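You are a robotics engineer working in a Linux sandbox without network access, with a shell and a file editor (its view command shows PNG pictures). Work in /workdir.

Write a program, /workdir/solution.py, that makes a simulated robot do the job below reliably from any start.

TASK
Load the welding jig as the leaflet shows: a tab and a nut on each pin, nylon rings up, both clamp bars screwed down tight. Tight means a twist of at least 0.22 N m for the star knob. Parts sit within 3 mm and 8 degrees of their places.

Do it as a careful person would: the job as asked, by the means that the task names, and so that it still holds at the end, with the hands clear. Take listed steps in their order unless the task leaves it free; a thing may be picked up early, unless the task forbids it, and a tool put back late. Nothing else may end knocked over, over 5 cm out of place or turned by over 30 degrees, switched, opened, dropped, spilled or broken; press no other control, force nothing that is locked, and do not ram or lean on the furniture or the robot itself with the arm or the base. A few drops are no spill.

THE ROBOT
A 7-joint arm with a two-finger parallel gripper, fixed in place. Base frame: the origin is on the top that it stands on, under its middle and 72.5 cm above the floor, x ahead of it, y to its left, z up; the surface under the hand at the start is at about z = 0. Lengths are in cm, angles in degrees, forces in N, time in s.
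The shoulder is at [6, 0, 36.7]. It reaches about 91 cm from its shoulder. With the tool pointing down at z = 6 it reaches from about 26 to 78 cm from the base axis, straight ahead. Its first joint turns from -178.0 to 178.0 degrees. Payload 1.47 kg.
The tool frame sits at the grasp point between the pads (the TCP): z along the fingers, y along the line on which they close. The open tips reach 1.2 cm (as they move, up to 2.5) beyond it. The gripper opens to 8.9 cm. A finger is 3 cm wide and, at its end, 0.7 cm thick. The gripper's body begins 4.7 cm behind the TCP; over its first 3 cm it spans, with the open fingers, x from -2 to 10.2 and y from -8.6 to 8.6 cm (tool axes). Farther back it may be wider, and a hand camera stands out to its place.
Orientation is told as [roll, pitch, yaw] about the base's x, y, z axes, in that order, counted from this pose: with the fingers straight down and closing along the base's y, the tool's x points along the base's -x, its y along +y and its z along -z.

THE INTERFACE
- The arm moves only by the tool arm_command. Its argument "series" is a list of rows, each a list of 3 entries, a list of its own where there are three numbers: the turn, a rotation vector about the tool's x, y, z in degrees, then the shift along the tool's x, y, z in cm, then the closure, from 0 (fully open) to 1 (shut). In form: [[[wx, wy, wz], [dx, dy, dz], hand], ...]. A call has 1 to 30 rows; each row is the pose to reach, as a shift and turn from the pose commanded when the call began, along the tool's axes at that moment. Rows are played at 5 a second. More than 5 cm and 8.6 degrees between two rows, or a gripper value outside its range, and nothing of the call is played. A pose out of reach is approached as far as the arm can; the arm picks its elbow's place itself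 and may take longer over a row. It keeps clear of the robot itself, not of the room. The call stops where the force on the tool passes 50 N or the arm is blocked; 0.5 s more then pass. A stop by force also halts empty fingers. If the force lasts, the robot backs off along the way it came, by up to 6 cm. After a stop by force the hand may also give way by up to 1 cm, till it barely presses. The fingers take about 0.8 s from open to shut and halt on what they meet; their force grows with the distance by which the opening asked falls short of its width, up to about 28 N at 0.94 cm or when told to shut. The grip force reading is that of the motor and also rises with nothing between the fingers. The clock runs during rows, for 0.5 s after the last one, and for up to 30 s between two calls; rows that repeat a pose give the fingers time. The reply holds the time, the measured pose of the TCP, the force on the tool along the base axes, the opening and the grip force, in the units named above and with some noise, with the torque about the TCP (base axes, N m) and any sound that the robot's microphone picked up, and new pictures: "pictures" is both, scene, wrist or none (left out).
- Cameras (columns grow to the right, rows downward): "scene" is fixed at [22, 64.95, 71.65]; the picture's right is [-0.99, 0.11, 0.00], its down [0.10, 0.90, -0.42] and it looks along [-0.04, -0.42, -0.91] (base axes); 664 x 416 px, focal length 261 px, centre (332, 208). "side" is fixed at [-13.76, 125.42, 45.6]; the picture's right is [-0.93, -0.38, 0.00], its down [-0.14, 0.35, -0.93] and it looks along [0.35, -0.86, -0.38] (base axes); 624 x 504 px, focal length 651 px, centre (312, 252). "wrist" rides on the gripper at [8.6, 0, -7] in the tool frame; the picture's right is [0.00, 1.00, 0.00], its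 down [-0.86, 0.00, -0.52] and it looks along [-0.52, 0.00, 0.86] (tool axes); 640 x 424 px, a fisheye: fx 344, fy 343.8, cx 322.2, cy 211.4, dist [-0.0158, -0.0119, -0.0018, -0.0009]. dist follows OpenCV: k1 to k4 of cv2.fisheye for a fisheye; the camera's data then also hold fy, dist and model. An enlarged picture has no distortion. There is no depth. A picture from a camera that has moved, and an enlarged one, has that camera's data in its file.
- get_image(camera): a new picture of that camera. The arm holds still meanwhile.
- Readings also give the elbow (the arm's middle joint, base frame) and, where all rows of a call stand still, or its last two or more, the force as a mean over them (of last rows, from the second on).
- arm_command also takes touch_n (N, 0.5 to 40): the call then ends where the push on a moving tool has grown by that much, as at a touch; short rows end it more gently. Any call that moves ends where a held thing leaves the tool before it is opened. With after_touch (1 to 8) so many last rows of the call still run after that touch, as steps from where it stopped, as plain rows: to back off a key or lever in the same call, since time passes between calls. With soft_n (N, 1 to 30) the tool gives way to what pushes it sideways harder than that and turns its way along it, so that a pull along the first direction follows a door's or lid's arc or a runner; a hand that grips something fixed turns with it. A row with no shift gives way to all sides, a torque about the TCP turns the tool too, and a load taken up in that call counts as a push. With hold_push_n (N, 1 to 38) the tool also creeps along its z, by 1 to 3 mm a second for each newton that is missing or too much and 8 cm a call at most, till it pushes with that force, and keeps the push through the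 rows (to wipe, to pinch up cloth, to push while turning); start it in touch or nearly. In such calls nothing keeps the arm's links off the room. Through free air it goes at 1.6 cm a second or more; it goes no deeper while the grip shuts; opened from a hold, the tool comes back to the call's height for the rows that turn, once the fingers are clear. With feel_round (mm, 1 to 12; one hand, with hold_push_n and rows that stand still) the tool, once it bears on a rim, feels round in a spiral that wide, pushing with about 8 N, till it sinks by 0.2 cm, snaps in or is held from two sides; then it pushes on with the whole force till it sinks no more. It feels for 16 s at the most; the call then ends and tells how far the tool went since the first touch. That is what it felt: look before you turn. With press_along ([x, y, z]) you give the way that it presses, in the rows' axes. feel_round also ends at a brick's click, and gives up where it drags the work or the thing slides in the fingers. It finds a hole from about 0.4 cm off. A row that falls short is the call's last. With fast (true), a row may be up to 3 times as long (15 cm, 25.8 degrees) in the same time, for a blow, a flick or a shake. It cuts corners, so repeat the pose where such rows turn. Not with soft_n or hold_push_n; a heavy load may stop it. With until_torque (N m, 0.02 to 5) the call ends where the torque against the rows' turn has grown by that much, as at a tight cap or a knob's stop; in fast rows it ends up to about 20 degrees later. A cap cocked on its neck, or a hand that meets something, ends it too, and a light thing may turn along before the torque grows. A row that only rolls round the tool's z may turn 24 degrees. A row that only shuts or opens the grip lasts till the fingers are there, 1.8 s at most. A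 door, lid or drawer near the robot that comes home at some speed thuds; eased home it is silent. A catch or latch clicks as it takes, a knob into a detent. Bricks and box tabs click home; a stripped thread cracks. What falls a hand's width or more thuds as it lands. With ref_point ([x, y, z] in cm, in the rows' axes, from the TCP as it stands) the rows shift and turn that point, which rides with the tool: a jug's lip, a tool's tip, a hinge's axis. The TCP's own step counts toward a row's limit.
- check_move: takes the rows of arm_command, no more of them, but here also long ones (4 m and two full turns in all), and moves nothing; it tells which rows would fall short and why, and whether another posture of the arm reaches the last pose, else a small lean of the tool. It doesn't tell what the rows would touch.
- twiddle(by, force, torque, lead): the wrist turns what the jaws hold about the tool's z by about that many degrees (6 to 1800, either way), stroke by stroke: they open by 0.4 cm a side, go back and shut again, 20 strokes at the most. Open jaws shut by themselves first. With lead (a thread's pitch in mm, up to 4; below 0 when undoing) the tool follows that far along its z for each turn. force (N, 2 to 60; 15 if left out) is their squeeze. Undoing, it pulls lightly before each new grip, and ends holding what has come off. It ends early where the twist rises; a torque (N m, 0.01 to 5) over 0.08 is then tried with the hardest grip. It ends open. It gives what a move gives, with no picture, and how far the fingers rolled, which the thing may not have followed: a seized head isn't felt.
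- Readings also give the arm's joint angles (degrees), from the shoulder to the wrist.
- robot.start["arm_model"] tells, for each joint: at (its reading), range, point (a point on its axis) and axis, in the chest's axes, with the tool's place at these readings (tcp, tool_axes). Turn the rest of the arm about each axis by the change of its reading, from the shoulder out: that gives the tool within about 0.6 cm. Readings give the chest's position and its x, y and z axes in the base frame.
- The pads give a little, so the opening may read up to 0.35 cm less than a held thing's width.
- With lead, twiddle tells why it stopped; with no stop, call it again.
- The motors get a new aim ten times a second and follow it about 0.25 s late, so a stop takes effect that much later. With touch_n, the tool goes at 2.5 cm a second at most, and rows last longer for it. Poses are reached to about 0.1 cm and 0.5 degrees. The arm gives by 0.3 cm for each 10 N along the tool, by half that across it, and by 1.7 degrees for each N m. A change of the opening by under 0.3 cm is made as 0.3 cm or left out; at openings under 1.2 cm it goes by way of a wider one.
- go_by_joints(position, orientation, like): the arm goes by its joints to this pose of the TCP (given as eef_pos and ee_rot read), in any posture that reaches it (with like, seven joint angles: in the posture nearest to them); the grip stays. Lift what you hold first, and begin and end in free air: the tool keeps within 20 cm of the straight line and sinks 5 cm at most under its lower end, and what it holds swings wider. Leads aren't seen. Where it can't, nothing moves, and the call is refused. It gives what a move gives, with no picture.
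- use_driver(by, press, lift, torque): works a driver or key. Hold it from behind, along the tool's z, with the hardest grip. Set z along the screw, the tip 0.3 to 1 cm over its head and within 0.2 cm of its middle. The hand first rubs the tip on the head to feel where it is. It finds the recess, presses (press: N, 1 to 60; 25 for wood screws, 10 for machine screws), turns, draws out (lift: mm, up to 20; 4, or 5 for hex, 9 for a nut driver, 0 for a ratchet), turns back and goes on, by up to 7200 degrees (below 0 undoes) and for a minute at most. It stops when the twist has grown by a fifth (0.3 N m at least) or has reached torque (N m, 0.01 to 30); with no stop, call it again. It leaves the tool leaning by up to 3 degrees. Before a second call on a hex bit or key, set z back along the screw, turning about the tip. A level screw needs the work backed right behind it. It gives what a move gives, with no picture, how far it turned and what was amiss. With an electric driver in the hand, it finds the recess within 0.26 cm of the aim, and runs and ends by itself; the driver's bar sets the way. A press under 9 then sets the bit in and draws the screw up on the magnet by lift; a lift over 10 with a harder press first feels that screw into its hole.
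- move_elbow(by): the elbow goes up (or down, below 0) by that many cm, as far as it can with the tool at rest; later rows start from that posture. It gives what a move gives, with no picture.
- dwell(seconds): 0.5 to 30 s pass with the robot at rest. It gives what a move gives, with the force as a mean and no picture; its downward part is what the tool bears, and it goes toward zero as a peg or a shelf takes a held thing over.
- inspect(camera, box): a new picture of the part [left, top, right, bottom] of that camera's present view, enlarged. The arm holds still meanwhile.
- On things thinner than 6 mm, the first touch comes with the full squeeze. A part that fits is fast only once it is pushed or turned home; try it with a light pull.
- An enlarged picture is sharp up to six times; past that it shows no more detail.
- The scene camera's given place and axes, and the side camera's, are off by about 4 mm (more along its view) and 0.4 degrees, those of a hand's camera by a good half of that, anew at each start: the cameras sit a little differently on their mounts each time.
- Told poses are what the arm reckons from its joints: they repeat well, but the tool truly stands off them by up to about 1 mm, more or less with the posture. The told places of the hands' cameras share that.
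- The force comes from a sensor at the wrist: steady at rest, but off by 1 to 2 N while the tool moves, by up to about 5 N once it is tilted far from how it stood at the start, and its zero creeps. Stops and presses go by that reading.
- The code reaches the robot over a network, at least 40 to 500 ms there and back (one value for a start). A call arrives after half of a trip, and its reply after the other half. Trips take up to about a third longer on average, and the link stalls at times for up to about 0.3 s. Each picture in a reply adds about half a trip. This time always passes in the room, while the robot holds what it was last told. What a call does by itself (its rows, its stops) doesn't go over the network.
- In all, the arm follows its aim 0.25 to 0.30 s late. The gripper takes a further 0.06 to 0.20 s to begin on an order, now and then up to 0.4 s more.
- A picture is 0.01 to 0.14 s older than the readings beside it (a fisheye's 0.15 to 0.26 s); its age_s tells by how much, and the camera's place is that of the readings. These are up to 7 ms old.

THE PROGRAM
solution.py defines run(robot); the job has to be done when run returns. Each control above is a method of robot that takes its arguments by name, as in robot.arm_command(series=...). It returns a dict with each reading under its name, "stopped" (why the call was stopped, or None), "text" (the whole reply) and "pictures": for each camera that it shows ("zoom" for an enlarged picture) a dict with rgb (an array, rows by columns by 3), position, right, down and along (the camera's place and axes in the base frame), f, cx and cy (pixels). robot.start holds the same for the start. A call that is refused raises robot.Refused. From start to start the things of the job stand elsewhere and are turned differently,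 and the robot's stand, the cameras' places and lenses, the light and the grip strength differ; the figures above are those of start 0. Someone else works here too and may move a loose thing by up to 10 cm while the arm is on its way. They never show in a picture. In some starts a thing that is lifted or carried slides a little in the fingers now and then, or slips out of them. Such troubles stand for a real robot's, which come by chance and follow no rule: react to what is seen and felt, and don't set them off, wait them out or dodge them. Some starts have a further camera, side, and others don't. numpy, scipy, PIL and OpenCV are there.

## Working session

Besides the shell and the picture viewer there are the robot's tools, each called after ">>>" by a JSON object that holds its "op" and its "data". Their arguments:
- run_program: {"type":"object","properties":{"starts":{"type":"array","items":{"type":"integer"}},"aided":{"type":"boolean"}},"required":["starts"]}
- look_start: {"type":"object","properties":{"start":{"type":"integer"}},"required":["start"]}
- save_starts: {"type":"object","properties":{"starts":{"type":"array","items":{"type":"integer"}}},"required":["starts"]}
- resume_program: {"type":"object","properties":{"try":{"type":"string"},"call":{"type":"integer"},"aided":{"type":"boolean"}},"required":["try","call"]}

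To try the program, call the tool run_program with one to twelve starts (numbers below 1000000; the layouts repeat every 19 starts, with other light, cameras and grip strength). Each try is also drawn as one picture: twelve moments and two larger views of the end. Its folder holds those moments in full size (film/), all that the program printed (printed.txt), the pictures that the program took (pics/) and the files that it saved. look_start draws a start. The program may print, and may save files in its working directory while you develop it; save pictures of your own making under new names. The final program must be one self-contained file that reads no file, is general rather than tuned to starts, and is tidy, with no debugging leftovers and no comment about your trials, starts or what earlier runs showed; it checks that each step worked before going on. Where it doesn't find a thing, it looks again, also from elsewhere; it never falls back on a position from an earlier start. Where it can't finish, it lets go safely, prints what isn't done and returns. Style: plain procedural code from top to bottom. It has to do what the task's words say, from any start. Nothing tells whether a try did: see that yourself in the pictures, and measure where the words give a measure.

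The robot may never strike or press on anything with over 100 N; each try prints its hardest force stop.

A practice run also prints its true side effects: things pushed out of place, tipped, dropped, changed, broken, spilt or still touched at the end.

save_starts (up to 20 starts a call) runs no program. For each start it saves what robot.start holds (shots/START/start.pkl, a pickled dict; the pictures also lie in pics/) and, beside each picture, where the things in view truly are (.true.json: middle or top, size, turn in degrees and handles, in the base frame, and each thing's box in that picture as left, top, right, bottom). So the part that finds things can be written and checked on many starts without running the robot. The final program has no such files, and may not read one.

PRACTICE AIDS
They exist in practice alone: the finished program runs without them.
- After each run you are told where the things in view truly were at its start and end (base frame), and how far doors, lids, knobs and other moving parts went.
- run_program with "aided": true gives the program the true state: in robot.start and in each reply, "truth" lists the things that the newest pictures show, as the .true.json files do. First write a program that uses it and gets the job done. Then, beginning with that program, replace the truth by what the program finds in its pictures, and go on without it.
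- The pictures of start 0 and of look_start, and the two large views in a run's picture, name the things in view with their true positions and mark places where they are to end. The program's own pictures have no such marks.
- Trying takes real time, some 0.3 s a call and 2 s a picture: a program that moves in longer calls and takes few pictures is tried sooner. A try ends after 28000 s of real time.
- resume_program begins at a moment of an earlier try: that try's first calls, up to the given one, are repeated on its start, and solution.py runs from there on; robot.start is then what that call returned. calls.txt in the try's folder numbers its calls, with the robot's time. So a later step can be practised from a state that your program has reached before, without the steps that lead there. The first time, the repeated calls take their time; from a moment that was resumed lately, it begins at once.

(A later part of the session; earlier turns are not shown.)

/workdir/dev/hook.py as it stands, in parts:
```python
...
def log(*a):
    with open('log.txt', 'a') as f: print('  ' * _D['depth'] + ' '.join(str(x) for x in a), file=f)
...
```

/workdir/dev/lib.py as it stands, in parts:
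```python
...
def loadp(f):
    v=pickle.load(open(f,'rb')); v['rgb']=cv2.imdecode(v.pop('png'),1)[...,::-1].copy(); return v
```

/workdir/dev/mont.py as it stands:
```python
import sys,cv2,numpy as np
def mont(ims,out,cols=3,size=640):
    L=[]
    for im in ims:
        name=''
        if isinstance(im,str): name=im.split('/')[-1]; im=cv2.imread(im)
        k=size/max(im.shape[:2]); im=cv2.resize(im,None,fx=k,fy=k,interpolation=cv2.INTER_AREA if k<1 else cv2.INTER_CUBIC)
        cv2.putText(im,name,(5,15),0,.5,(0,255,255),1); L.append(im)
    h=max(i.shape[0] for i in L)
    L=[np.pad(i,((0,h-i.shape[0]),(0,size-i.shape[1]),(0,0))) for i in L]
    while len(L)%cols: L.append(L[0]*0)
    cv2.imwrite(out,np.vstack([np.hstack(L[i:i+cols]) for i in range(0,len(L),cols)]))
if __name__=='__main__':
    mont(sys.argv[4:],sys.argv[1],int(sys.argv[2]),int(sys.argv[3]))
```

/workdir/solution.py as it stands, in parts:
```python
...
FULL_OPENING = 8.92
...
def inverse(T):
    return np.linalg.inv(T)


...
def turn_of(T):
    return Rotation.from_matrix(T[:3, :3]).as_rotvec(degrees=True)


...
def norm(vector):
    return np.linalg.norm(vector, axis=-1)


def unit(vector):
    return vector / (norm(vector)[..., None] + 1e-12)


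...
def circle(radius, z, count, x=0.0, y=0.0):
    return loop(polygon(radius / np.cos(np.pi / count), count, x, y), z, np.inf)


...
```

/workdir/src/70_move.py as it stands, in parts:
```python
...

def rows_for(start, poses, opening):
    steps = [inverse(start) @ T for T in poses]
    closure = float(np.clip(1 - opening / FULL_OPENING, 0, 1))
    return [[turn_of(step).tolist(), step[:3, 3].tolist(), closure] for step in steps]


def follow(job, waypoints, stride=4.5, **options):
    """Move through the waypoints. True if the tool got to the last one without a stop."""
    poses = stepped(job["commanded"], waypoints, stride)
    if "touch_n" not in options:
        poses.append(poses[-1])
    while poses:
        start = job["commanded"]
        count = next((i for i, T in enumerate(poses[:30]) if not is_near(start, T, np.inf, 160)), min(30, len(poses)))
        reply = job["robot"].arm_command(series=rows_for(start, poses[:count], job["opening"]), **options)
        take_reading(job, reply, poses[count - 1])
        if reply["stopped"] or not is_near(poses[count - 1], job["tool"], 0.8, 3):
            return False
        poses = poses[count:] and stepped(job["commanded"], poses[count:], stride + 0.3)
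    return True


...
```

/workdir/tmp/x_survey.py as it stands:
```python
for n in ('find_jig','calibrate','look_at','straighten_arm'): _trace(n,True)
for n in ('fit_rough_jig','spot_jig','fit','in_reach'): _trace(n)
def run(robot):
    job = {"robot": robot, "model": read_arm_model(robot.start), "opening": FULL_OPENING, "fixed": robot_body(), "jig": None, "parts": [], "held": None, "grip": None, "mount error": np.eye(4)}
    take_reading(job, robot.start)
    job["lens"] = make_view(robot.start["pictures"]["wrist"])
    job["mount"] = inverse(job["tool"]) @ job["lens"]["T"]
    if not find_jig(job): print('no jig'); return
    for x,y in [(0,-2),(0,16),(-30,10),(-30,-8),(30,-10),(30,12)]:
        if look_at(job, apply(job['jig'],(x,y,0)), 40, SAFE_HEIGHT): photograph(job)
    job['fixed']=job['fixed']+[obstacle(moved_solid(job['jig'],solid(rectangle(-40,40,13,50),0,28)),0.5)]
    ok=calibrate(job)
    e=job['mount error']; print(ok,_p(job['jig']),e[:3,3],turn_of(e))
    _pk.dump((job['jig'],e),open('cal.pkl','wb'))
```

```bash
cd /workdir; cut -c1-230 runs/009_start5/log.txt; python3 - <<'E'
exec(open('dev/lib.py').read())
ims=[loadp(f)['rgb'][...,::-1].copy() for f in sorted(glob.glob('runs/009_start5/v*.pkl'))]
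mont(ims,'tmp/m.png',3,640)
E
```

```text
. t0 [27.94 -43.13 29.53 | az 180.0 lean 0.0] w8.88 F [0.0, 0.0, 0.0] M [0.0, 0.0, 0.0] J [-61, 4, -1, 117, 0, 58, 116] 
> find_jig 
  - spot_jig view => (0.30, [24.50 -36.50 0.00 | az 90.0 lean 0.0]) 
  > look_at [ 24.5 -36.5   0. ] 40 33.00
    - in_reach ([27.94 -43.13 29.53 | az -180.0 lean 0.0], [27.63 -42.88 29.67 | az -172.5 lean 0.8], [27.32 -42.63 29.81 | az -165.0 lean 1.7], [27.00 -42.38 29.95 | az -157.6 lean 2.5], [26.69 -42.13 30.09 | az -150.1 lean 3.4] 
    - in_reach ([27.94 -43.13 29.53 | az -180.0 lean 0.0], [27.60 -42.90 29.67 | az -172.5 lean 0.8], [27.26 -42.68 29.81 | az -165.0 lean 1.7], [26.93 -42.45 29.95 | az -157.6 lean 2.5], [26.59 -42.22 30.09 | az -150.1 lean 3.4] 
    - in_reach ([27.94 -43.13 29.53 | az -180.0 lean 0.0], [27.65 -42.86 29.67 | az -172.5 lean 0.8], [27.35 -42.60 29.81 | az -165.0 lean 1.7], [27.06 -42.34 29.95 | az -157.6 lean 2.5], [26.76 -42.08 30.09 | az -150.1 lean 3.4] 
    - in_reach ([27.94 -43.13 31.77 | az -180.0 lean 0.0], [27.94 -43.13 34.00 | az -180.0 lean 0.0], [27.63 -42.88 34.00 | az -172.5 lean 0.8], [27.32 -42.63 34.00 | az -165.0 lean 1.7], [27.00 -42.38 34.00 | az -157.6 lean 2.5] 
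    - in_reach ([27.94 -43.13 31.77 | az -180.0 lean 0.0], [27.94 -43.13 34.00 | az -180.0 lean 0.0], [27.60 -42.90 34.00 | az -172.5 lean 0.8], [27.26 -42.68 34.00 | az -165.0 lean 1.7], [26.93 -42.45 34.00 | az -157.6 lean 2.5] 
    - in_reach ([27.94 -43.13 31.77 | az -180.0 lean 0.0], [27.94 -43.13 34.00 | az -180.0 lean 0.0], [27.65 -42.86 34.00 | az -172.5 lean 0.8], [27.35 -42.60 34.00 | az -165.0 lean 1.7], [27.06 -42.34 34.00 | az -157.6 lean 2.5] 
    > straighten_arm 
      . t7 [25.04 -37.36 35.97 | az -63.1 lean 0.2] w8.88 F [0.0, 0.0, 0.3] M [0.0, -0.01, 0.0] J [-54, -11, -8, 123, -1, 67, 1] 
      . t8 [25.06 -37.37 35.97 | az -63.1 lean 0.2] w8.88 F [-0.2, 0.1, 0.3] M [-0.01, -0.03, 0.0] J [-58, -10, -4, 123, 0, 67, 0] 
    < straighten_arm  => True 
    - in_reach ([25.05 -37.42 35.99 | az -63.1 lean 0.1], [24.56 -37.37 35.69 | az -56.1 lean 2.1], [24.07 -37.32 35.39 | az -49.1 lean 4.2], [23.57 -37.27 35.09 | az -42.1 lean 6.3], [23.08 -37.22 34.80 | az -35.1 lean 8.4] ..12)
    . t12 [20.11 -36.96 33.02 | az 7.0 lean 21.0] w8.88 F [-0.3, -0.4, 0.8] M [0.04, -0.03, 0.04] J [-50, -17, -27, 135, 14, 59, -91] 
  < look_at  => True 
  * view1 f470
  - fit view1 shape [24.50 -36.00 0.00 | az -90.0 lean 0.0] (1, 1, 0.40, 0, 0 ..6) 0.60 => ([24.49 -35.86 -0.35 | az -90.0 lean 0.0], 0.78) 
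  - fit view1 shape [24.75 -36.00 0.00 | az -88.5 lean 0.0] (1, 1, 0.40, 0, 0 ..6) 0.60 => ([24.49 -35.86 -0.35 | az -90.0 lean 0.0], 0.78) 
  - fit view1 shape [25.00 -36.00 0.00 | az 90.0 lean 0.0] (1, 1, 0.40, 0, 0 ..6) 0.60 => ([24.95 -35.86 -0.36 | az 90.0 lean 0.0], 0.60) 
  - fit view1 shape [24.75 -35.75 0.00 | az -91.5 lean 0.0] (1, 1, 0.40, 0, 0 ..6) 0.60 => ([24.49 -35.86 -0.35 | az -90.0 lean 0.0], 0.78) 
  - fit view1 shape [25.00 -36.00 0.00 | az -87.0 lean 0.0] (1, 1, 0.40, 0, 0 ..6) 0.60 => ([24.91 -35.86 -0.31 | az -88.0 lean 0.0], 0.43) 
  - fit view1 shape [24.75 -35.75 0.00 | az 91.5 lean 0.0] (1, 1, 0.40, 0, 0 ..6) 0.60 => ([24.95 -35.86 -0.36 | az 90.0 lean 0.0], 0.60) 
  - fit_rough_jig view1 [24.50 -36.50 0.00 | az 90.0 lean 0.0] => ([24.49 -35.86 -0.35 | az -90.0 lean 0.0], 0.78) 
< find_jig  => True 
> look_at [ 22.49 -35.86   0.  ] 40 33.00
  - in_reach ([20.13 -36.92 33.01 | az 6.9 lean 21.0], [18.12 -36.11 33.00 | az 4.7 lean 21.0], [18.12 -36.11 33.00 | az 4.7 lean 21.0]) => True 
  . t15 [18.10 -36.11 33.00 | az 4.9 lean 20.9] w8.88 F [-0.4, -0.6, 0.9] M [0.08, -0.03, 0.04] J [-52, -21, -28, 137, 12, 59, -89] 
< look_at  => True 
* view2 f344
> look_at [ 40.49 -35.86   0.  ] 40 33.00
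  - in_reach ([18.12 -36.11 33.00 | az 4.7 lean 21.0], [20.89 -35.61 33.00 | az -2.5 lean 21.0], [23.67 -35.11 33.00 | az -9.8 lean 21.0], [26.44 -34.62 33.00 | az -17.0 lean 21.0], [29.22 -34.12 33.00 | az -24.3 lean 21.0] ..9) =
  . t18 [37.62 -32.66 33.03 | az -46.2 lean 21.3] w8.88 F [-0.3, -1.1, 1.0] M [0.19, 0.0, 0.03] J [-57, -16, 11, 140, 5, 34, -3] 
< look_at  => True 
* view3 f344
> look_at [34.5  -5.86  0.  ] 40 33.00
  - in_reach ([37.56 -32.64 33.01 | az -46.1 lean 21.1], [36.90 -29.30 33.01 | az -46.2 lean 21.1], [36.23 -25.96 33.01 | az -46.2 lean 21.1], [35.57 -22.62 33.01 | az -46.3 lean 21.0], [34.90 -19.29 33.00 | az -46.4 lean 21.0] ..
  . t23 [31.57 -2.60 32.99 | az -46.6 lean 20.9] w8.88 F [0.0, -1.0, 1.0] M [0.18, 0.02, 0.02] J [-8, -61, 14, 165, -2, 61, 47] 
< look_at  => True 
* view4 f344
> look_at [16.5  -5.86  0.  ] 40 33.00
  - in_reach ([31.57 -2.60 33.00 | az -46.6 lean 21.0], [31.03 -2.25 33.00 | az -39.3 lean 18.5], [30.48 -1.89 33.00 | az -32.0 lean 16.0], [29.94 -1.54 33.00 | az -24.8 lean 13.5], [29.39 -1.18 33.00 | az -17.5 lean 11.0] ..14) =
  . t27 [25.07 1.70 33.10 | az 40.8 lean 8.9] w8.88 F [0.4, 0.2, -0.1] M [-0.02, 0.06, -0.01] J [20, -53, -7, 155, -9, 86, -22] 
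< look_at  => True 
* view5 f344
> look_at [ 14.49 -65.86   0.  ] 40 33.00
  - in_reach ([25.04 1.67 33.02 | az 40.8 lean 9.0], [24.46 -1.66 33.02 | az 34.3 lean 7.4], [23.88 -4.98 33.02 | az 27.8 lean 5.8], [23.30 -8.31 33.02 | az 21.3 lean 4.2], [22.72 -11.63 33.02 | az 14.8 lean 2.7] ..21) => True 
  . t33 [14.00 -61.53 32.98 | az -82.6 lean 21.0] w8.88 F [0.2, -1.0, 0.8] M [0.18, 0.03, -0.03] J [44, -27, -118, 103, -35, 45, 22] 
< look_at  => True 
* view6 f344
> look_at [ 36.49 -65.86   0.  ] 40 33.00
  - in_reach ([14.03 -61.51 32.99 | az -82.6 lean 21.0], [17.49 -61.57 33.00 | az -79.7 lean 21.0], [20.94 -61.62 33.00 | az -76.8 lean 21.0], [24.40 -61.68 33.00 | az -73.9 lean 21.0], [27.85 -61.73 33.00 | az -71.0 lean 21.0] ..
  . t37 [34.72 -61.83 33.05 | az -65.3 lean 21.1] w8.88 F [-0.2, -0.9, 0.9] M [0.17, -0.01, 0.01] J [72, -41, -121, 85, -44, 54, 24] 
< look_at  => True 
* view7 f344
> calibrate 
  > look_at [ 24.5  -28.86   2.8 ] 19 azimuths=(-180.01)
    - in_reach ([34.75 -61.84 34.00 | az -65.2 lean 21.0], [34.22 -59.78 34.00 | az -72.4 lean 19.9], [33.70 -57.73 34.00 | az -79.5 lean 18.8], [33.17 -55.68 34.00 | az -86.7 lean 17.6], [32.65 -53.62 34.00 | az -93.9 lean 16.5] 
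    . t43 [26.32 -29.02 13.29 | az 179.8 lean 3.1] w8.88 F [-0.2, 0.5, 0.2] M [-0.08, -0.03, -0.01] J [21, 11, -72, 150, 17, 28, 114] 
  < look_at  => True 
  * view8 f526
  - fit view8 shape [24.57 -36.02 0.00 | az -90.0 lean 0.0] (0.50, 0.50, 0.50, 0.50, 0.50 ..6) 0.30 => ([24.67 -35.98 -0.27 | az -90.0 lean 0.3], 0.67) 
  > look_at [ 24.49 -42.86   2.8 ] 19 azimuths=(-90.01)
    - in_reach ([26.35 -28.99 13.24 | az 179.9 lean 3.0], [26.21 -29.67 13.15 | az -173.1 lean 4.4], [26.08 -30.35 13.07 | az -166.2 lean 5.8], [25.94 -31.04 12.98 | az -159.3 lean 7.2], [25.81 -31.72 12.90 | az -152.3 lean 8.6] .
    . t49 [24.49 -37.85 12.11 | az -90.1 lean 21.1] w8.88 F [0.3, -0.7, 0.7] M [0.13, 0.05, -0.05] J [-14, 16, -45, 153, -7, -3, 40] 
  < look_at  => True 
  * view9 f522
  - fit view9 shape [24.57 -35.86 0.00 | az -90.0 lean 0.0] (0.50, 0.50, 0.50, 0.50, 0.50 ..6) 0.30 => ([24.58 -35.86 -0.35 | az -89.9 lean 0.3], 0.77) 
  > look_at [ 24.5  -28.86   2.8 ] 19 azimuths=(-0.01)
  < look_at  => False 
  > look_at [ 24.49 -42.86   2.8 ] 19 azimuths=(87.28)
    - in_reach ([24.58 -37.87 12.13 | az -90.0 lean 21.0], [24.57 -38.15 12.18 | az -82.6 lean 20.3], [24.55 -38.44 12.22 | az -75.3 lean 19.5], [24.54 -38.72 12.27 | az -67.9 lean 18.8], [24.53 -39.01 12.31 | az -60.5 lean 18.0] 
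    . t55 [24.29 -43.84 13.02 | az 65.3 lean 5.1] w8.88 F [-0.3, 0.6, 0.2] M [-0.1, -0.04, -0.01] J [-123, 38, 57, 121, -40, 47, -106] 
    . t57 [24.27 -44.74 13.23 | az 87.3 lean 3.0] w8.88 F [-0.2, 0.5, 0.5] M [-0.08, -0.01, 0.0] J [-124, 40, 59, 119, -45, 49, -124] 
  < look_at  => True 
  * view10 f526
  - fit view10 shape [24.41 -36.02 0.00 | az -90.0 lean 0.0] (0.50, 0.50, 0.50, 0.50, 0.50 ..6) 0.30 => ([24.43 -36.11 -0.28 | az -90.1 lean 0.0], 0.72) 
< calibrate  => True 
```

View /workdir/tmp/m.png

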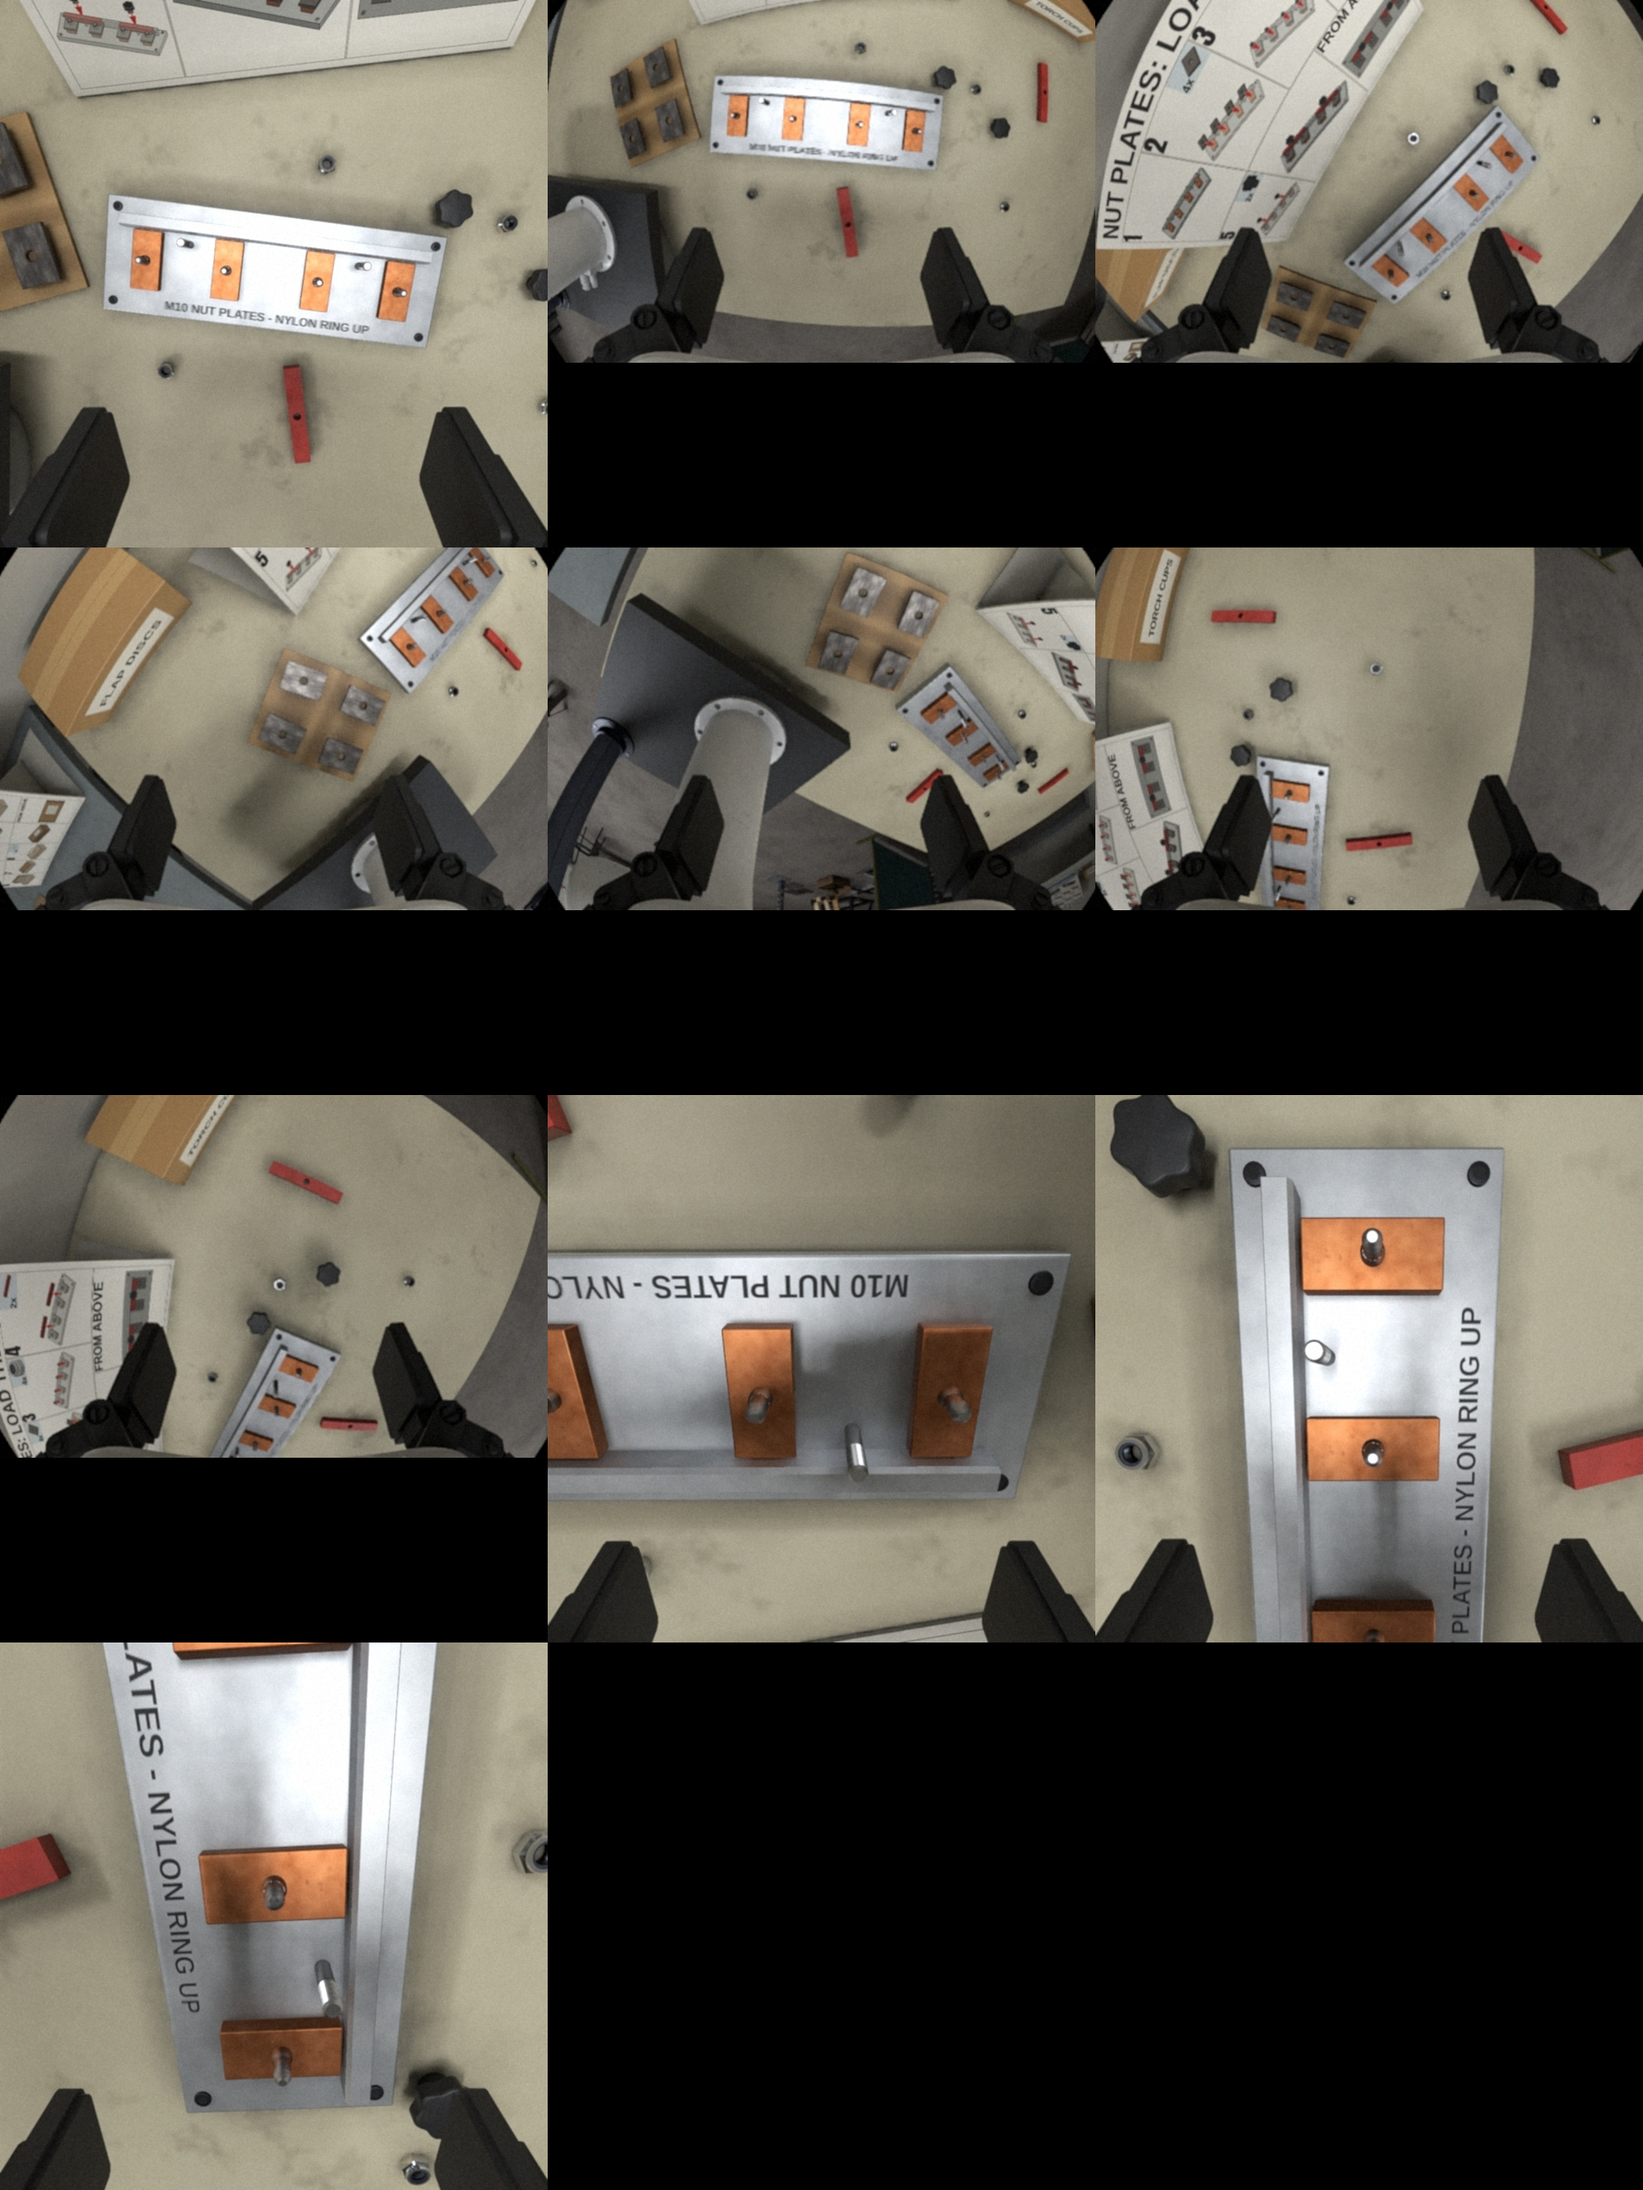

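```bash
cd /workdir && python3 - <<'E'
p='src/70_move.py'; s=open(p).read()
a=s.index('def rows_for'); b=s.index('def follow')
s=s[:a]+'''def rows_for(start, poses, opening):
    """Rows for the arm; a turn is counted on past half a circle."""
    rows, turn = [], np.zeros(3)
    for T in poses:
        step = inverse(start) @ T
        short = turn_of(step)
        turn = min((short, short - 360 * unit(short)), key=lambda option: norm(option - turn))
        rows.append([turn.tolist(), step[:3, 3].tolist(), float(np.clip(1 - opening / FULL_OPENING, 0, 1))])
    return rows


'''+s[b:]
open(p,'w').write(s)
p='dev/hook.py'; s=open(p).read()
s+='''
class _Spy:
    def __init__(self, robot): self.r = robot
    def __getattr__(self, n):
        f = getattr(self.r, n)
        if n != 'check_move': return f
        def g(**k):
            try: r = f(**k)
            except self.r.Refused as e:
                log('! check refused', str(e)[:200]); raise
            if 'fall short' in r['text']: log('! check', len(k['series']), r['text'][:260].replace('\\n', ' '))
            return r
        return g
'''
open(p,'w').write(s)
p='tmp/x_survey.py'; s=open(p).read()
s=s.replace(",'in_reach')",")").replace("def run(robot):\n","def run(robot):\n    robot=_Spy(robot)\n")
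open(p,'w').write(s)
E
cat src/*.py dev/hook.py tmp/x_survey.py > solution.py; python3 -c "import solution"
```

```text
(no output)
```

>>> {"op": "run_program", "data": {"starts": [1,3,7,9,11,14,17,18], "aided": true}}

```text
start 1: the program ran to its end; ended at 53 s after 36 calls; force stops 0; side effects: none; picture: runs/010_start1/film.png
truly, at the start (base frame, cm): strap tab middle [71.5, 41.2, 2.3], turned -63.0 degrees; nylon insert nut middle [52.9, 5.2, 0.6], turned -45.0 degrees; strap tab middle [75.4, 32.9, 2.3], turned -68.0 degrees; nylon insert nut middle [47.9, -4.4, 0.6], turned 10.0 degrees; strap tab middle [64.3, 37.7, 2.3], turned -66.0 degrees; nylon insert nut middle [50.7, 29.3, 0.6], turned 46.0 degrees; strap tab middle [68.2, 29.4, 2.3], turned -62.0 degrees; nylon insert nut middle [21.0, -24.0, 0.6], turned 40.0 degrees; clamp bar middle [60.9, 5.0, 0.7], turned -116.0 degrees; clamp bar middle [31.5, -4.8, 0.7], turned 16.0 degrees; star knob middle [19.8, -13.0, 1.4], turned 29.0 degrees; star knob middle [38.5, -19.5, 1.4], turned 173.0 degrees
truly, at the end (base frame, cm): strap tab middle [71.5, 41.2, 2.3], turned -63.0 degrees; nylon insert nut middle [52.9, 5.2, 0.6], turned -45.0 degrees; strap tab middle [75.4, 32.9, 2.3], turned -68.0 degrees; nylon insert nut middle [47.9, -4.4, 0.6], turned 10.0 degrees; strap tab middle [64.3, 37.7, 2.3], turned -66.0 degrees; nylon insert nut middle [50.7, 29.3, 0.6], turned 46.0 degrees; strap tab middle [68.2, 29.4, 2.3], turned -62.0 degrees; nylon insert nut middle [21.0, -24.0, 0.6], turned 40.0 degrees; clamp bar middle [60.9, 5.0, 0.7], turned -116.0 degrees; clamp bar middle [31.5, -4.8, 0.7], turned 16.0 degrees; star knob middle [19.8, -13.0, 1.4],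 turned 29.0 degrees; star knob middle [38.5, -19.5, 1.4], turned 173.0 degrees; leaflet middle [69.4, -9.1, 13.3], turned -136.0 degrees; parts board middle [69.8, 35.3, 1.0], turned -155.0 degrees
True [48.42 13.91 0.00 | az -134.9 lean 0.0] [ 0.12 -0.09 -0.02] [ 0.05  0.03 -0.14]

start 3: the program ran to its end; ended at 40 s after 31 calls; force stops 0; side effects: none; picture: runs/010_start3/film.png
truly, at the start (base frame, cm): strap tab middle [65.7, 43.7, 2.3], turned -75.0 degrees; nylon insert nut middle [49.3, 10.5, 0.6], turned 47.0 degrees; strap tab middle [67.8, 34.7, 2.3], turned -80.0 degrees; nylon insert nut middle [39.2, 24.7, 0.6], turned 1.0 degrees; strap tab middle [57.9, 41.8, 2.3], turned -78.0 degrees; nylon insert nut middle [22.4, 4.5, 0.6], turned -21.0 degrees; strap tab middle [60.0, 32.9, 2.3], turned -74.0 degrees; nylon insert nut middle [37.8, -10.2, 0.6], turned -134.0 degrees; clamp bar middle [17.6, -5.4, 0.7], turned -107.0 degrees; clamp bar middle [28.5, -8.7, 0.7], turned -132.0 degrees; star knob middle [24.5, -24.3, 1.4], turned 111.0 degrees; star knob middle [31.6, -15.0, 1.4], turned 75.0 degrees; parts board middle [62.8, 38.3, 1.0], turned -167.0 degrees
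truly, at the end (base frame, cm): strap tab middle [65.7, 43.7, 2.3], turned -75.0 degrees; nylon insert nut middle [49.3, 10.5, 0.6], turned 47.0 degrees; strap tab middle [67.8, 34.7, 2.3], turned -80.0 degrees; nylon insert nut middle [39.2, 24.7, 0.6], turned 1.0 degrees; strap tab middle [57.9, 41.8, 2.3], turned -78.0 degrees; nylon insert nut middle [22.4, 4.5, 0.6], turned -21.0 degrees; strap tab middle [60.0, 32.9, 2.3], turned -74.0 degrees; nylon insert nut middle [37.8, -10.2, 0.6], turned -134.0 degrees; clamp bar middle [17.6, -5.4, 0.7], turned -107.0 degrees; clamp bar middle [28.5, -8.7, 0.7], turned -132.0 degrees; star knob middle [24.5, -24.3, 1.4], turned 111.0 degrees; star knob middle [31.6, -15.0, 1.4], turned 75.0 degrees; leaflet middle [63.7, -4.9, 13.3], turned -135.0 degrees; parts board middle [62.8, 38.3, 1.0], turned -167.0 degrees
True [41.27 13.78 0.00 | az -134.9 lean 0.0] [-0.1  -0.2   0.23] [ 0.07 -0.06 -0.  ]

start 7: the program ran to its end; ended at 44 s after 29 calls; force stops 0; side effects: none; picture: runs/010_start7/film.png
truly, at the start (base frame, cm): strap tab middle [54.8, 24.0, 2.3], turned -47.0 degrees; nylon insert nut middle [21.0, -26.5, 0.6], turned -84.0 degrees; strap tab middle [60.8, 17.1, 2.3], turned -52.0 degrees; nylon insert nut middle [30.9, -33.1, 0.6], turned 178.0 degrees; strap tab middle [48.7, 18.8, 2.3], turned -50.0 degrees; nylon insert nut middle [27.7, 5.4, 0.6], turned 121.0 degrees; strap tab middle [54.7, 11.9, 2.3], turned -46.0 degrees; nylon insert nut middle [20.0, -16.2, 0.6], turned 34.0 degrees; clamp bar middle [45.0, -11.0, 0.7], turned -126.0 degrees; clamp bar middle [13.4, -26.7, 0.7], turned 141.0 degrees; star knob middle [8.3, -39.0, 1.4], turned -115.0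 degrees; star knob middle [31.2, -18.7, 1.4], turned 157.0 degrees; leaflet middle [57.9, -18.8, 13.3], turned -140.0 degrees; carton of torch cups middle [28.6, -54.1, 4.5], turned -139.0 degrees
truly, at the end (base frame, cm): strap tab middle [54.8, 24.0, 2.3], turned -47.0 degrees; nylon insert nut middle [21.0, -26.5, 0.6], turned -84.0 degrees; strap tab middle [60.8, 17.1, 2.3], turned -52.0 degrees; nylon insert nut middle [30.9, -33.1, 0.6], turned 178.0 degrees; strap tab middle [48.7, 18.8, 2.3], turned -50.0 degrees; nylon insert nut middle [27.7, 5.4, 0.6], turned 121.0 degrees; strap tab middle [54.7, 11.9, 2.3], turned -46.0 degrees; nylon insert nut middle [20.0, -16.2, 0.6], turned 34.0 degrees; clamp bar middle [45.0, -11.0, 0.7], turned -126.0 degrees; clamp bar middle [13.4, -26.7, 0.7], turned 141.0 degrees; star knob middle [8.3, -39.0, 1.4], turned -115.0 degrees; star knob middle [31.2, -18.7, 1.4], turned 157.0 degrees; parts board middle [54.7, 17.9, 1.0], turned -139.0 degrees; leaflet middle [57.9, -18.8, 13.3], turned -140.0 degrees
True [34.41 -0.25 0.00 | az -135.0 lean 0.0] [-0.11  0.06 -0.45] [ 0.03 -0.02  0.01]

start 9: the program ran to its end; ended at 38 s after 34 calls; force stops 0; side effects: none; picture: runs/010_start9/film.png
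truly, at the start (base frame, cm): strap tab middle [25.3, 68.5, 2.3], turned 0.0 degrees; nylon insert nut middle [32.3, 14.5, 0.6], turned -2.0 degrees; strap tab middle [34.5, 68.2, 2.3], turned -5.0 degrees; nylon insert nut middle [39.5, 22.3, 0.6], turned 46.0 degrees; strap tab middle [24.9, 60.5, 2.3], turned -3.0 degrees; nylon insert nut middle [11.4, 37.4, 0.6], turned -36.0 degrees; strap tab middle [34.1, 60.2, 2.3], turned 1.0 degrees; nylon insert nut middle [34.3, 27.2, 0.6], turned -41.0 degrees; clamp bar middle [21.8, 0.1, 0.7], turned -110.0 degrees; clamp bar middle [34.1, 4.6, 0.7], turned 103.0 degrees; star knob middle [45.1, 0.3, 1.4], turned -37.0 degrees; star knob middle [39.2, 35.1, 1.4], turned 132.0 degrees; leaflet middle [55.3, 33.4, 13.3], turned -84.0 degrees; parts board middle [29.7, 64.4, 1.0], turned -92.0 degrees
truly, at the end (base frame, cm): strap tab middle [25.3, 68.5, 2.3], turned 0.0 degrees; nylon insert nut middle [32.3, 14.5, 0.6], turned -2.0 degrees; strap tab middle [34.5, 68.2, 2.3], turned -5.0 degrees; nylon insert nut middle [39.5, 22.3, 0.6], turned 46.0 degrees; strap tab middle [24.9, 60.5, 2.3], turned -3.0 degrees; nylon insert nut middle [11.4, 37.4, 0.6], turned -36.0 degrees; strap tab middle [34.1, 60.2, 2.3], turned 1.0 degrees; nylon insert nut middle [34.3, 27.2, 0.6], turned -41.0 degrees; clamp bar middle [21.8, 0.1, 0.7], turned -110.0 degrees; clamp bar middle [34.1, 4.6, 0.7], turned 103.0 degrees; star knob middle [45.1, 0.3, 1.4], turned -37.0 degrees; star knob middle [39.2, 35.1, 1.4], turned 132.0 degrees; leaflet middle [55.3, 33.4, 13.3], turned -84.0 degrees; parts board middle [29.7, 64.4, 1.0], turned -92.0 degrees
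True [24.49 33.92 0.00 | az -90.0 lean 0.0] [-0.03  0.22  0.2 ] [-0.07 -0.05 -0.01]

start 11: the program ran to its end; ended at 45 s after 31 calls; force stops 0; side effects: none; picture: runs/010_start11/film.png
truly, at the start (base frame, cm): strap tab middle [74.9, -29.2, 2.3], turned -90.0 degrees; nylon insert nut middle [1.1, -26.4, 0.6], turned 94.0 degrees; strap tab middle [74.5, -38.3, 2.3], turned -95.0 degrees; nylon insert nut middle [17.2, -17.0, 0.6], turned -99.0 degrees; strap tab middle [66.9, -28.9, 2.3], turned -93.0 degrees; nylon insert nut middle [37.7, -5.0, 0.6], turned 152.0 degrees; strap tab middle [66.5, -38.1, 2.3], turned -89.0 degrees; nylon insert nut middle [4.6, -24.0, 0.6], turned 179.0 degrees; clamp bar middle [27.7, -28.2, 0.7], turned -12.0 degrees; clamp bar middle [6.4, -34.6, 0.7], turned 105.0 degrees; star knob middle [-9.1, -14.8, 1.4], turned -180.0 degrees; star knob middle [11.6, -17.4, 1.4], turned 49.0 degrees; leaflet middle [38.8, -46.4, 13.3], turned 172.0 degrees
truly, at the end (base frame, cm): strap tab middle [74.9, -29.2, 2.3], turned -90.0 degrees; nylon insert nut middle [1.1, -26.4, 0.6], turned 94.0 degrees; strap tab middle [74.5, -38.3, 2.3], turned -95.0 degrees; nylon insert nut middle [17.2, -17.0, 0.6], turned -99.0 degrees; strap tab middle [66.9, -28.9, 2.3], turned -93.0 degrees; nylon insert nut middle [37.7, -5.0, 0.6], turned 152.0 degrees; strap tab middle [66.5, -38.1, 2.3], turned -89.0 degrees; nylon insert nut middle [4.6, -24.0, 0.6], turned 179.0 degrees; clamp bar middle [27.7, -28.2, 0.7], turned -12.0 degrees; clamp bar middle [6.4, -34.6, 0.7], turned 105.0 degrees; star knob middle [-9.1, -14.8, 1.4], turned -180.0 degrees; star knob middle [11.6, -17.4, 1.4], turned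 49.0 degrees; leaflet middle [38.8, -46.4, 13.3], turned 172.0 degrees; parts board middle [70.7, -33.6, 1.0], turned 178.0 degrees
True [38.84 -19.51 0.00 | az 179.8 lean 0.0] [-0.14  0.13 -0.28] [-0.02 -0.13  0.16]

start 14: the program ran to its end; ended at 47 s after 33 calls; force stops 0; side effects: none; picture: runs/010_start14/film.png
truly, at the start (base frame, cm): strap tab middle [5.4, 23.8, 2.3], turned 89.0 degrees; nylon insert nut middle [71.6, 19.0, 0.6], turned -4.0 degrees; strap tab middle [5.9, 33.0, 2.3], turned 84.0 degrees; nylon insert nut middle [29.6, 13.9, 0.6], turned 108.0 degrees; strap tab middle [13.4, 23.4, 2.3], turned 86.0 degrees; nylon insert nut middle [41.5, 35.7, 0.6], turned -39.0 degrees; strap tab middle [13.9, 32.6, 2.3], turned 90.0 degrees; nylon insert nut middle [80.3, 28.1, 0.6], turned -38.0 degrees; clamp bar middle [60.7, 30.9, 0.7], turned 4.0 degrees; clamp bar middle [74.5, 11.9, 0.7], turned -148.0 degrees; star knob middle [47.8, 35.9, 1.4], turned -19.0 degrees; star knob middle [54.2, 36.2, 1.4], turned 49.0 degrees
truly, at the end (base frame, cm): strap tab middle [5.4, 23.8, 2.3], turned 89.0 degrees; nylon insert nut middle [71.6, 19.0, 0.6], turned -4.0 degrees; strap tab middle [5.9, 33.0, 2.3], turned 84.0 degrees; nylon insert nut middle [29.6, 13.9, 0.6], turned 108.0 degrees; strap tab middle [13.4, 23.4, 2.3], turned 86.0 degrees; nylon insert nut middle [41.5, 35.7, 0.6], turned -39.0 degrees; strap tab middle [13.9, 32.6, 2.3], turned 90.0 degrees; nylon insert nut middle [80.3, 28.1, 0.6], turned -38.0 degrees; clamp bar middle [60.7, 30.9, 0.7], turned 4.0 degrees; clamp bar middle [74.5, 11.9, 0.7], turned -148.0 degrees; star knob middle [47.8, 35.9, 1.4], turned -19.0 degrees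; star knob middle [54.2, 36.2, 1.4], turned 49.0 degrees; leaflet middle [36.4, 54.8, 13.3], turned -9.0 degrees; parts board middle [9.6, 28.2, 1.0], turned -3.0 degrees
True [36.10 24.55 0.00 | az 0.0 lean 0.0] [ 0.19 -0.24 -0.11] [ 0.11  0.13 -0.1 ]

start 17: the program ran to its end; ended at 51 s after 35 calls; force stops 0; side effects: none; picture: runs/010_start17/film.png
truly, at the start (base frame, cm): strap tab middle [75.8, -12.1, 2.3], turned -81.0 degrees; nylon insert nut middle [13.2, -27.6, 0.6], turned -171.0 degrees; strap tab middle [76.9, -21.2, 2.3], turned -86.0 degrees; nylon insert nut middle [7.6, -19.4, 0.6], turned -15.0 degrees; strap tab middle [67.8, -13.0, 2.3], turned -84.0 degrees; nylon insert nut middle [6.1, -36.5, 0.6], turned 89.0 degrees; strap tab middle [69.0, -22.2, 2.3], turned -80.0 degrees; nylon insert nut middle [52.2, -29.3, 0.6], turned 84.0 degrees; clamp bar middle [29.7, -29.7, 0.7], turned -178.0 degrees; clamp bar middle [16.4, -37.2, 0.7], turned 134.0 degrees; star knob middle [38.7, -7.5, 1.4], turned -114.0 degrees; star knob middle [17.3, -19.7, 1.4], turned 34.0 degrees; leaflet middle [44.4, -45.2, 13.3], turned 178.0 degrees; carton of torch cups middle [2.0, -53.5, 4.5], turned 176.0 degrees
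truly, at the end (base frame, cm): strap tab middle [75.8, -12.1, 2.3], turned -81.0 degrees; nylon insert nut middle [13.2, -27.6, 0.6], turned -171.0 degrees; strap tab middle [76.9, -21.2, 2.3], turned -86.0 degrees; nylon insert nut middle [7.6, -19.4, 0.6], turned -15.0 degrees; strap tab middle [67.8, -13.0, 2.3], turned -84.0 degrees; nylon insert nut middle [6.1, -36.5, 0.6], turned 89.0 degrees; strap tab middle [69.0, -22.2, 2.3], turned -80.0 degrees; nylon insert nut middle [52.2, -29.3, 0.6], turned 84.0 degrees; clamp bar middle [29.7, -29.7, 0.7], turned -178.0 degrees; clamp bar middle [16.4, -37.2, 0.7], turned 134.0 degrees; star knob middle [38.7, -7.5, 1.4], turned -114.0 degrees; star knob middle [17.3, -19.7, 1.4], turned 34.0 degrees; leaflet middle [44.4, -45.2, 13.3], turned 178.0 degrees; parts board middle [72.4, -17.1, 1.0], turned -173.0 degrees
True [44.07 -19.52 0.00 | az 179.9 lean 0.0] [-0.05  0.15 -0.  ] [ 0.   -0.01  0.15]

start 18: the program ran to its end; ended at 43 s after 33 calls; force stops 0; side effects: none; picture: runs/010_start18/film.png
truly, at the start (base frame, cm): strap tab middle [63.5, 52.7, 2.3], turned -59.0 degrees; nylon insert nut middle [30.6, 18.0, 0.6], turned 57.0 degrees; strap tab middle [68.0, 44.7, 2.3], turned -64.0 degrees; nylon insert nut middle [27.1, 2.5, 0.6], turned 79.0 degrees; strap tab middle [56.5, 48.8, 2.3], turned -62.0 degrees; nylon insert nut middle [37.2, -2.5, 0.6], turned 169.0 degrees; strap tab middle [61.0, 40.8, 2.3], turned -58.0 degrees; nylon insert nut middle [15.7, -6.6, 0.6], turned 35.0 degrees; clamp bar middle [28.4, -7.4, 0.7], turned -111.0 degrees; clamp bar middle [28.1, -22.7, 0.7], turned 75.0 degrees; star knob middle [19.7, -1.1, 1.4], turned 89.0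 degrees; star knob middle [42.5, -15.6, 1.4], turned -13.0 degrees
truly, at the end (base frame, cm): strap tab middle [63.5, 52.7, 2.3], turned -59.0 degrees; nylon insert nut middle [30.6, 18.0, 0.6], turned 57.0 degrees; strap tab middle [68.0, 44.7, 2.3], turned -64.0 degrees; nylon insert nut middle [27.1, 2.5, 0.6], turned 79.0 degrees; strap tab middle [56.5, 48.8, 2.3], turned -62.0 degrees; nylon insert nut middle [37.2, -2.5, 0.6], turned 169.0 degrees; strap tab middle [61.0, 40.8, 2.3], turned -58.0 degrees; nylon insert nut middle [15.7, -6.6, 0.6], turned 35.0 degrees; clamp bar middle [28.4, -7.4, 0.7], turned -111.0 degrees; clamp bar middle [28.1, -22.7, 0.7], turned 75.0 degrees; star knob middle [19.7, -1.1, 1.4], turned 89.0 degrees; star knob middle [42.5, -15.6, 1.4], turned -13.0 degrees; leaflet middle [63.8, 2.2, 13.3], turned -143.0 degrees; parts board middle [62.3, 46.8, 1.0], turned -151.0 degrees
True [44.79 17.35 0.00 | az -134.9 lean 0.0] [ 0.06 -0.3   0.01] [0.19 0.04 0.02]
```

```bash
cd /workdir; grep -h '!' runs/010*/log.txt | cut -c1-250 | head; python3 - <<'E'
exec(open('dev/lib.py').read())
ims=[loadp(f'runs/010_start{s}/v00{i}.pkl')['rgb'][...,::-1].copy() for s in (1,7,11,14,18) for i in (3,4,7)]
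mont(ims,'tmp/m.png',3,640)
E
```

```text
    ! check 26 would fall short: row 22 (row 22: joint 3 at its end (1 is at the shoulder); short by 0.2 cm and 6.0 degrees; another posture of the arm reaches the last pose)
    ! check 26 would fall short: row 22 (row 22: joint 3 at its end (1 is at the shoulder); short by 0.2 cm and 6.0 degrees; another posture of the arm reaches the last pose)
    ! check 26 would fall short: row 22 (row 22: joint 3 at its end (1 is at the shoulder); short by 0.2 cm and 6.0 degrees; another posture of the arm reaches the last pose)
```

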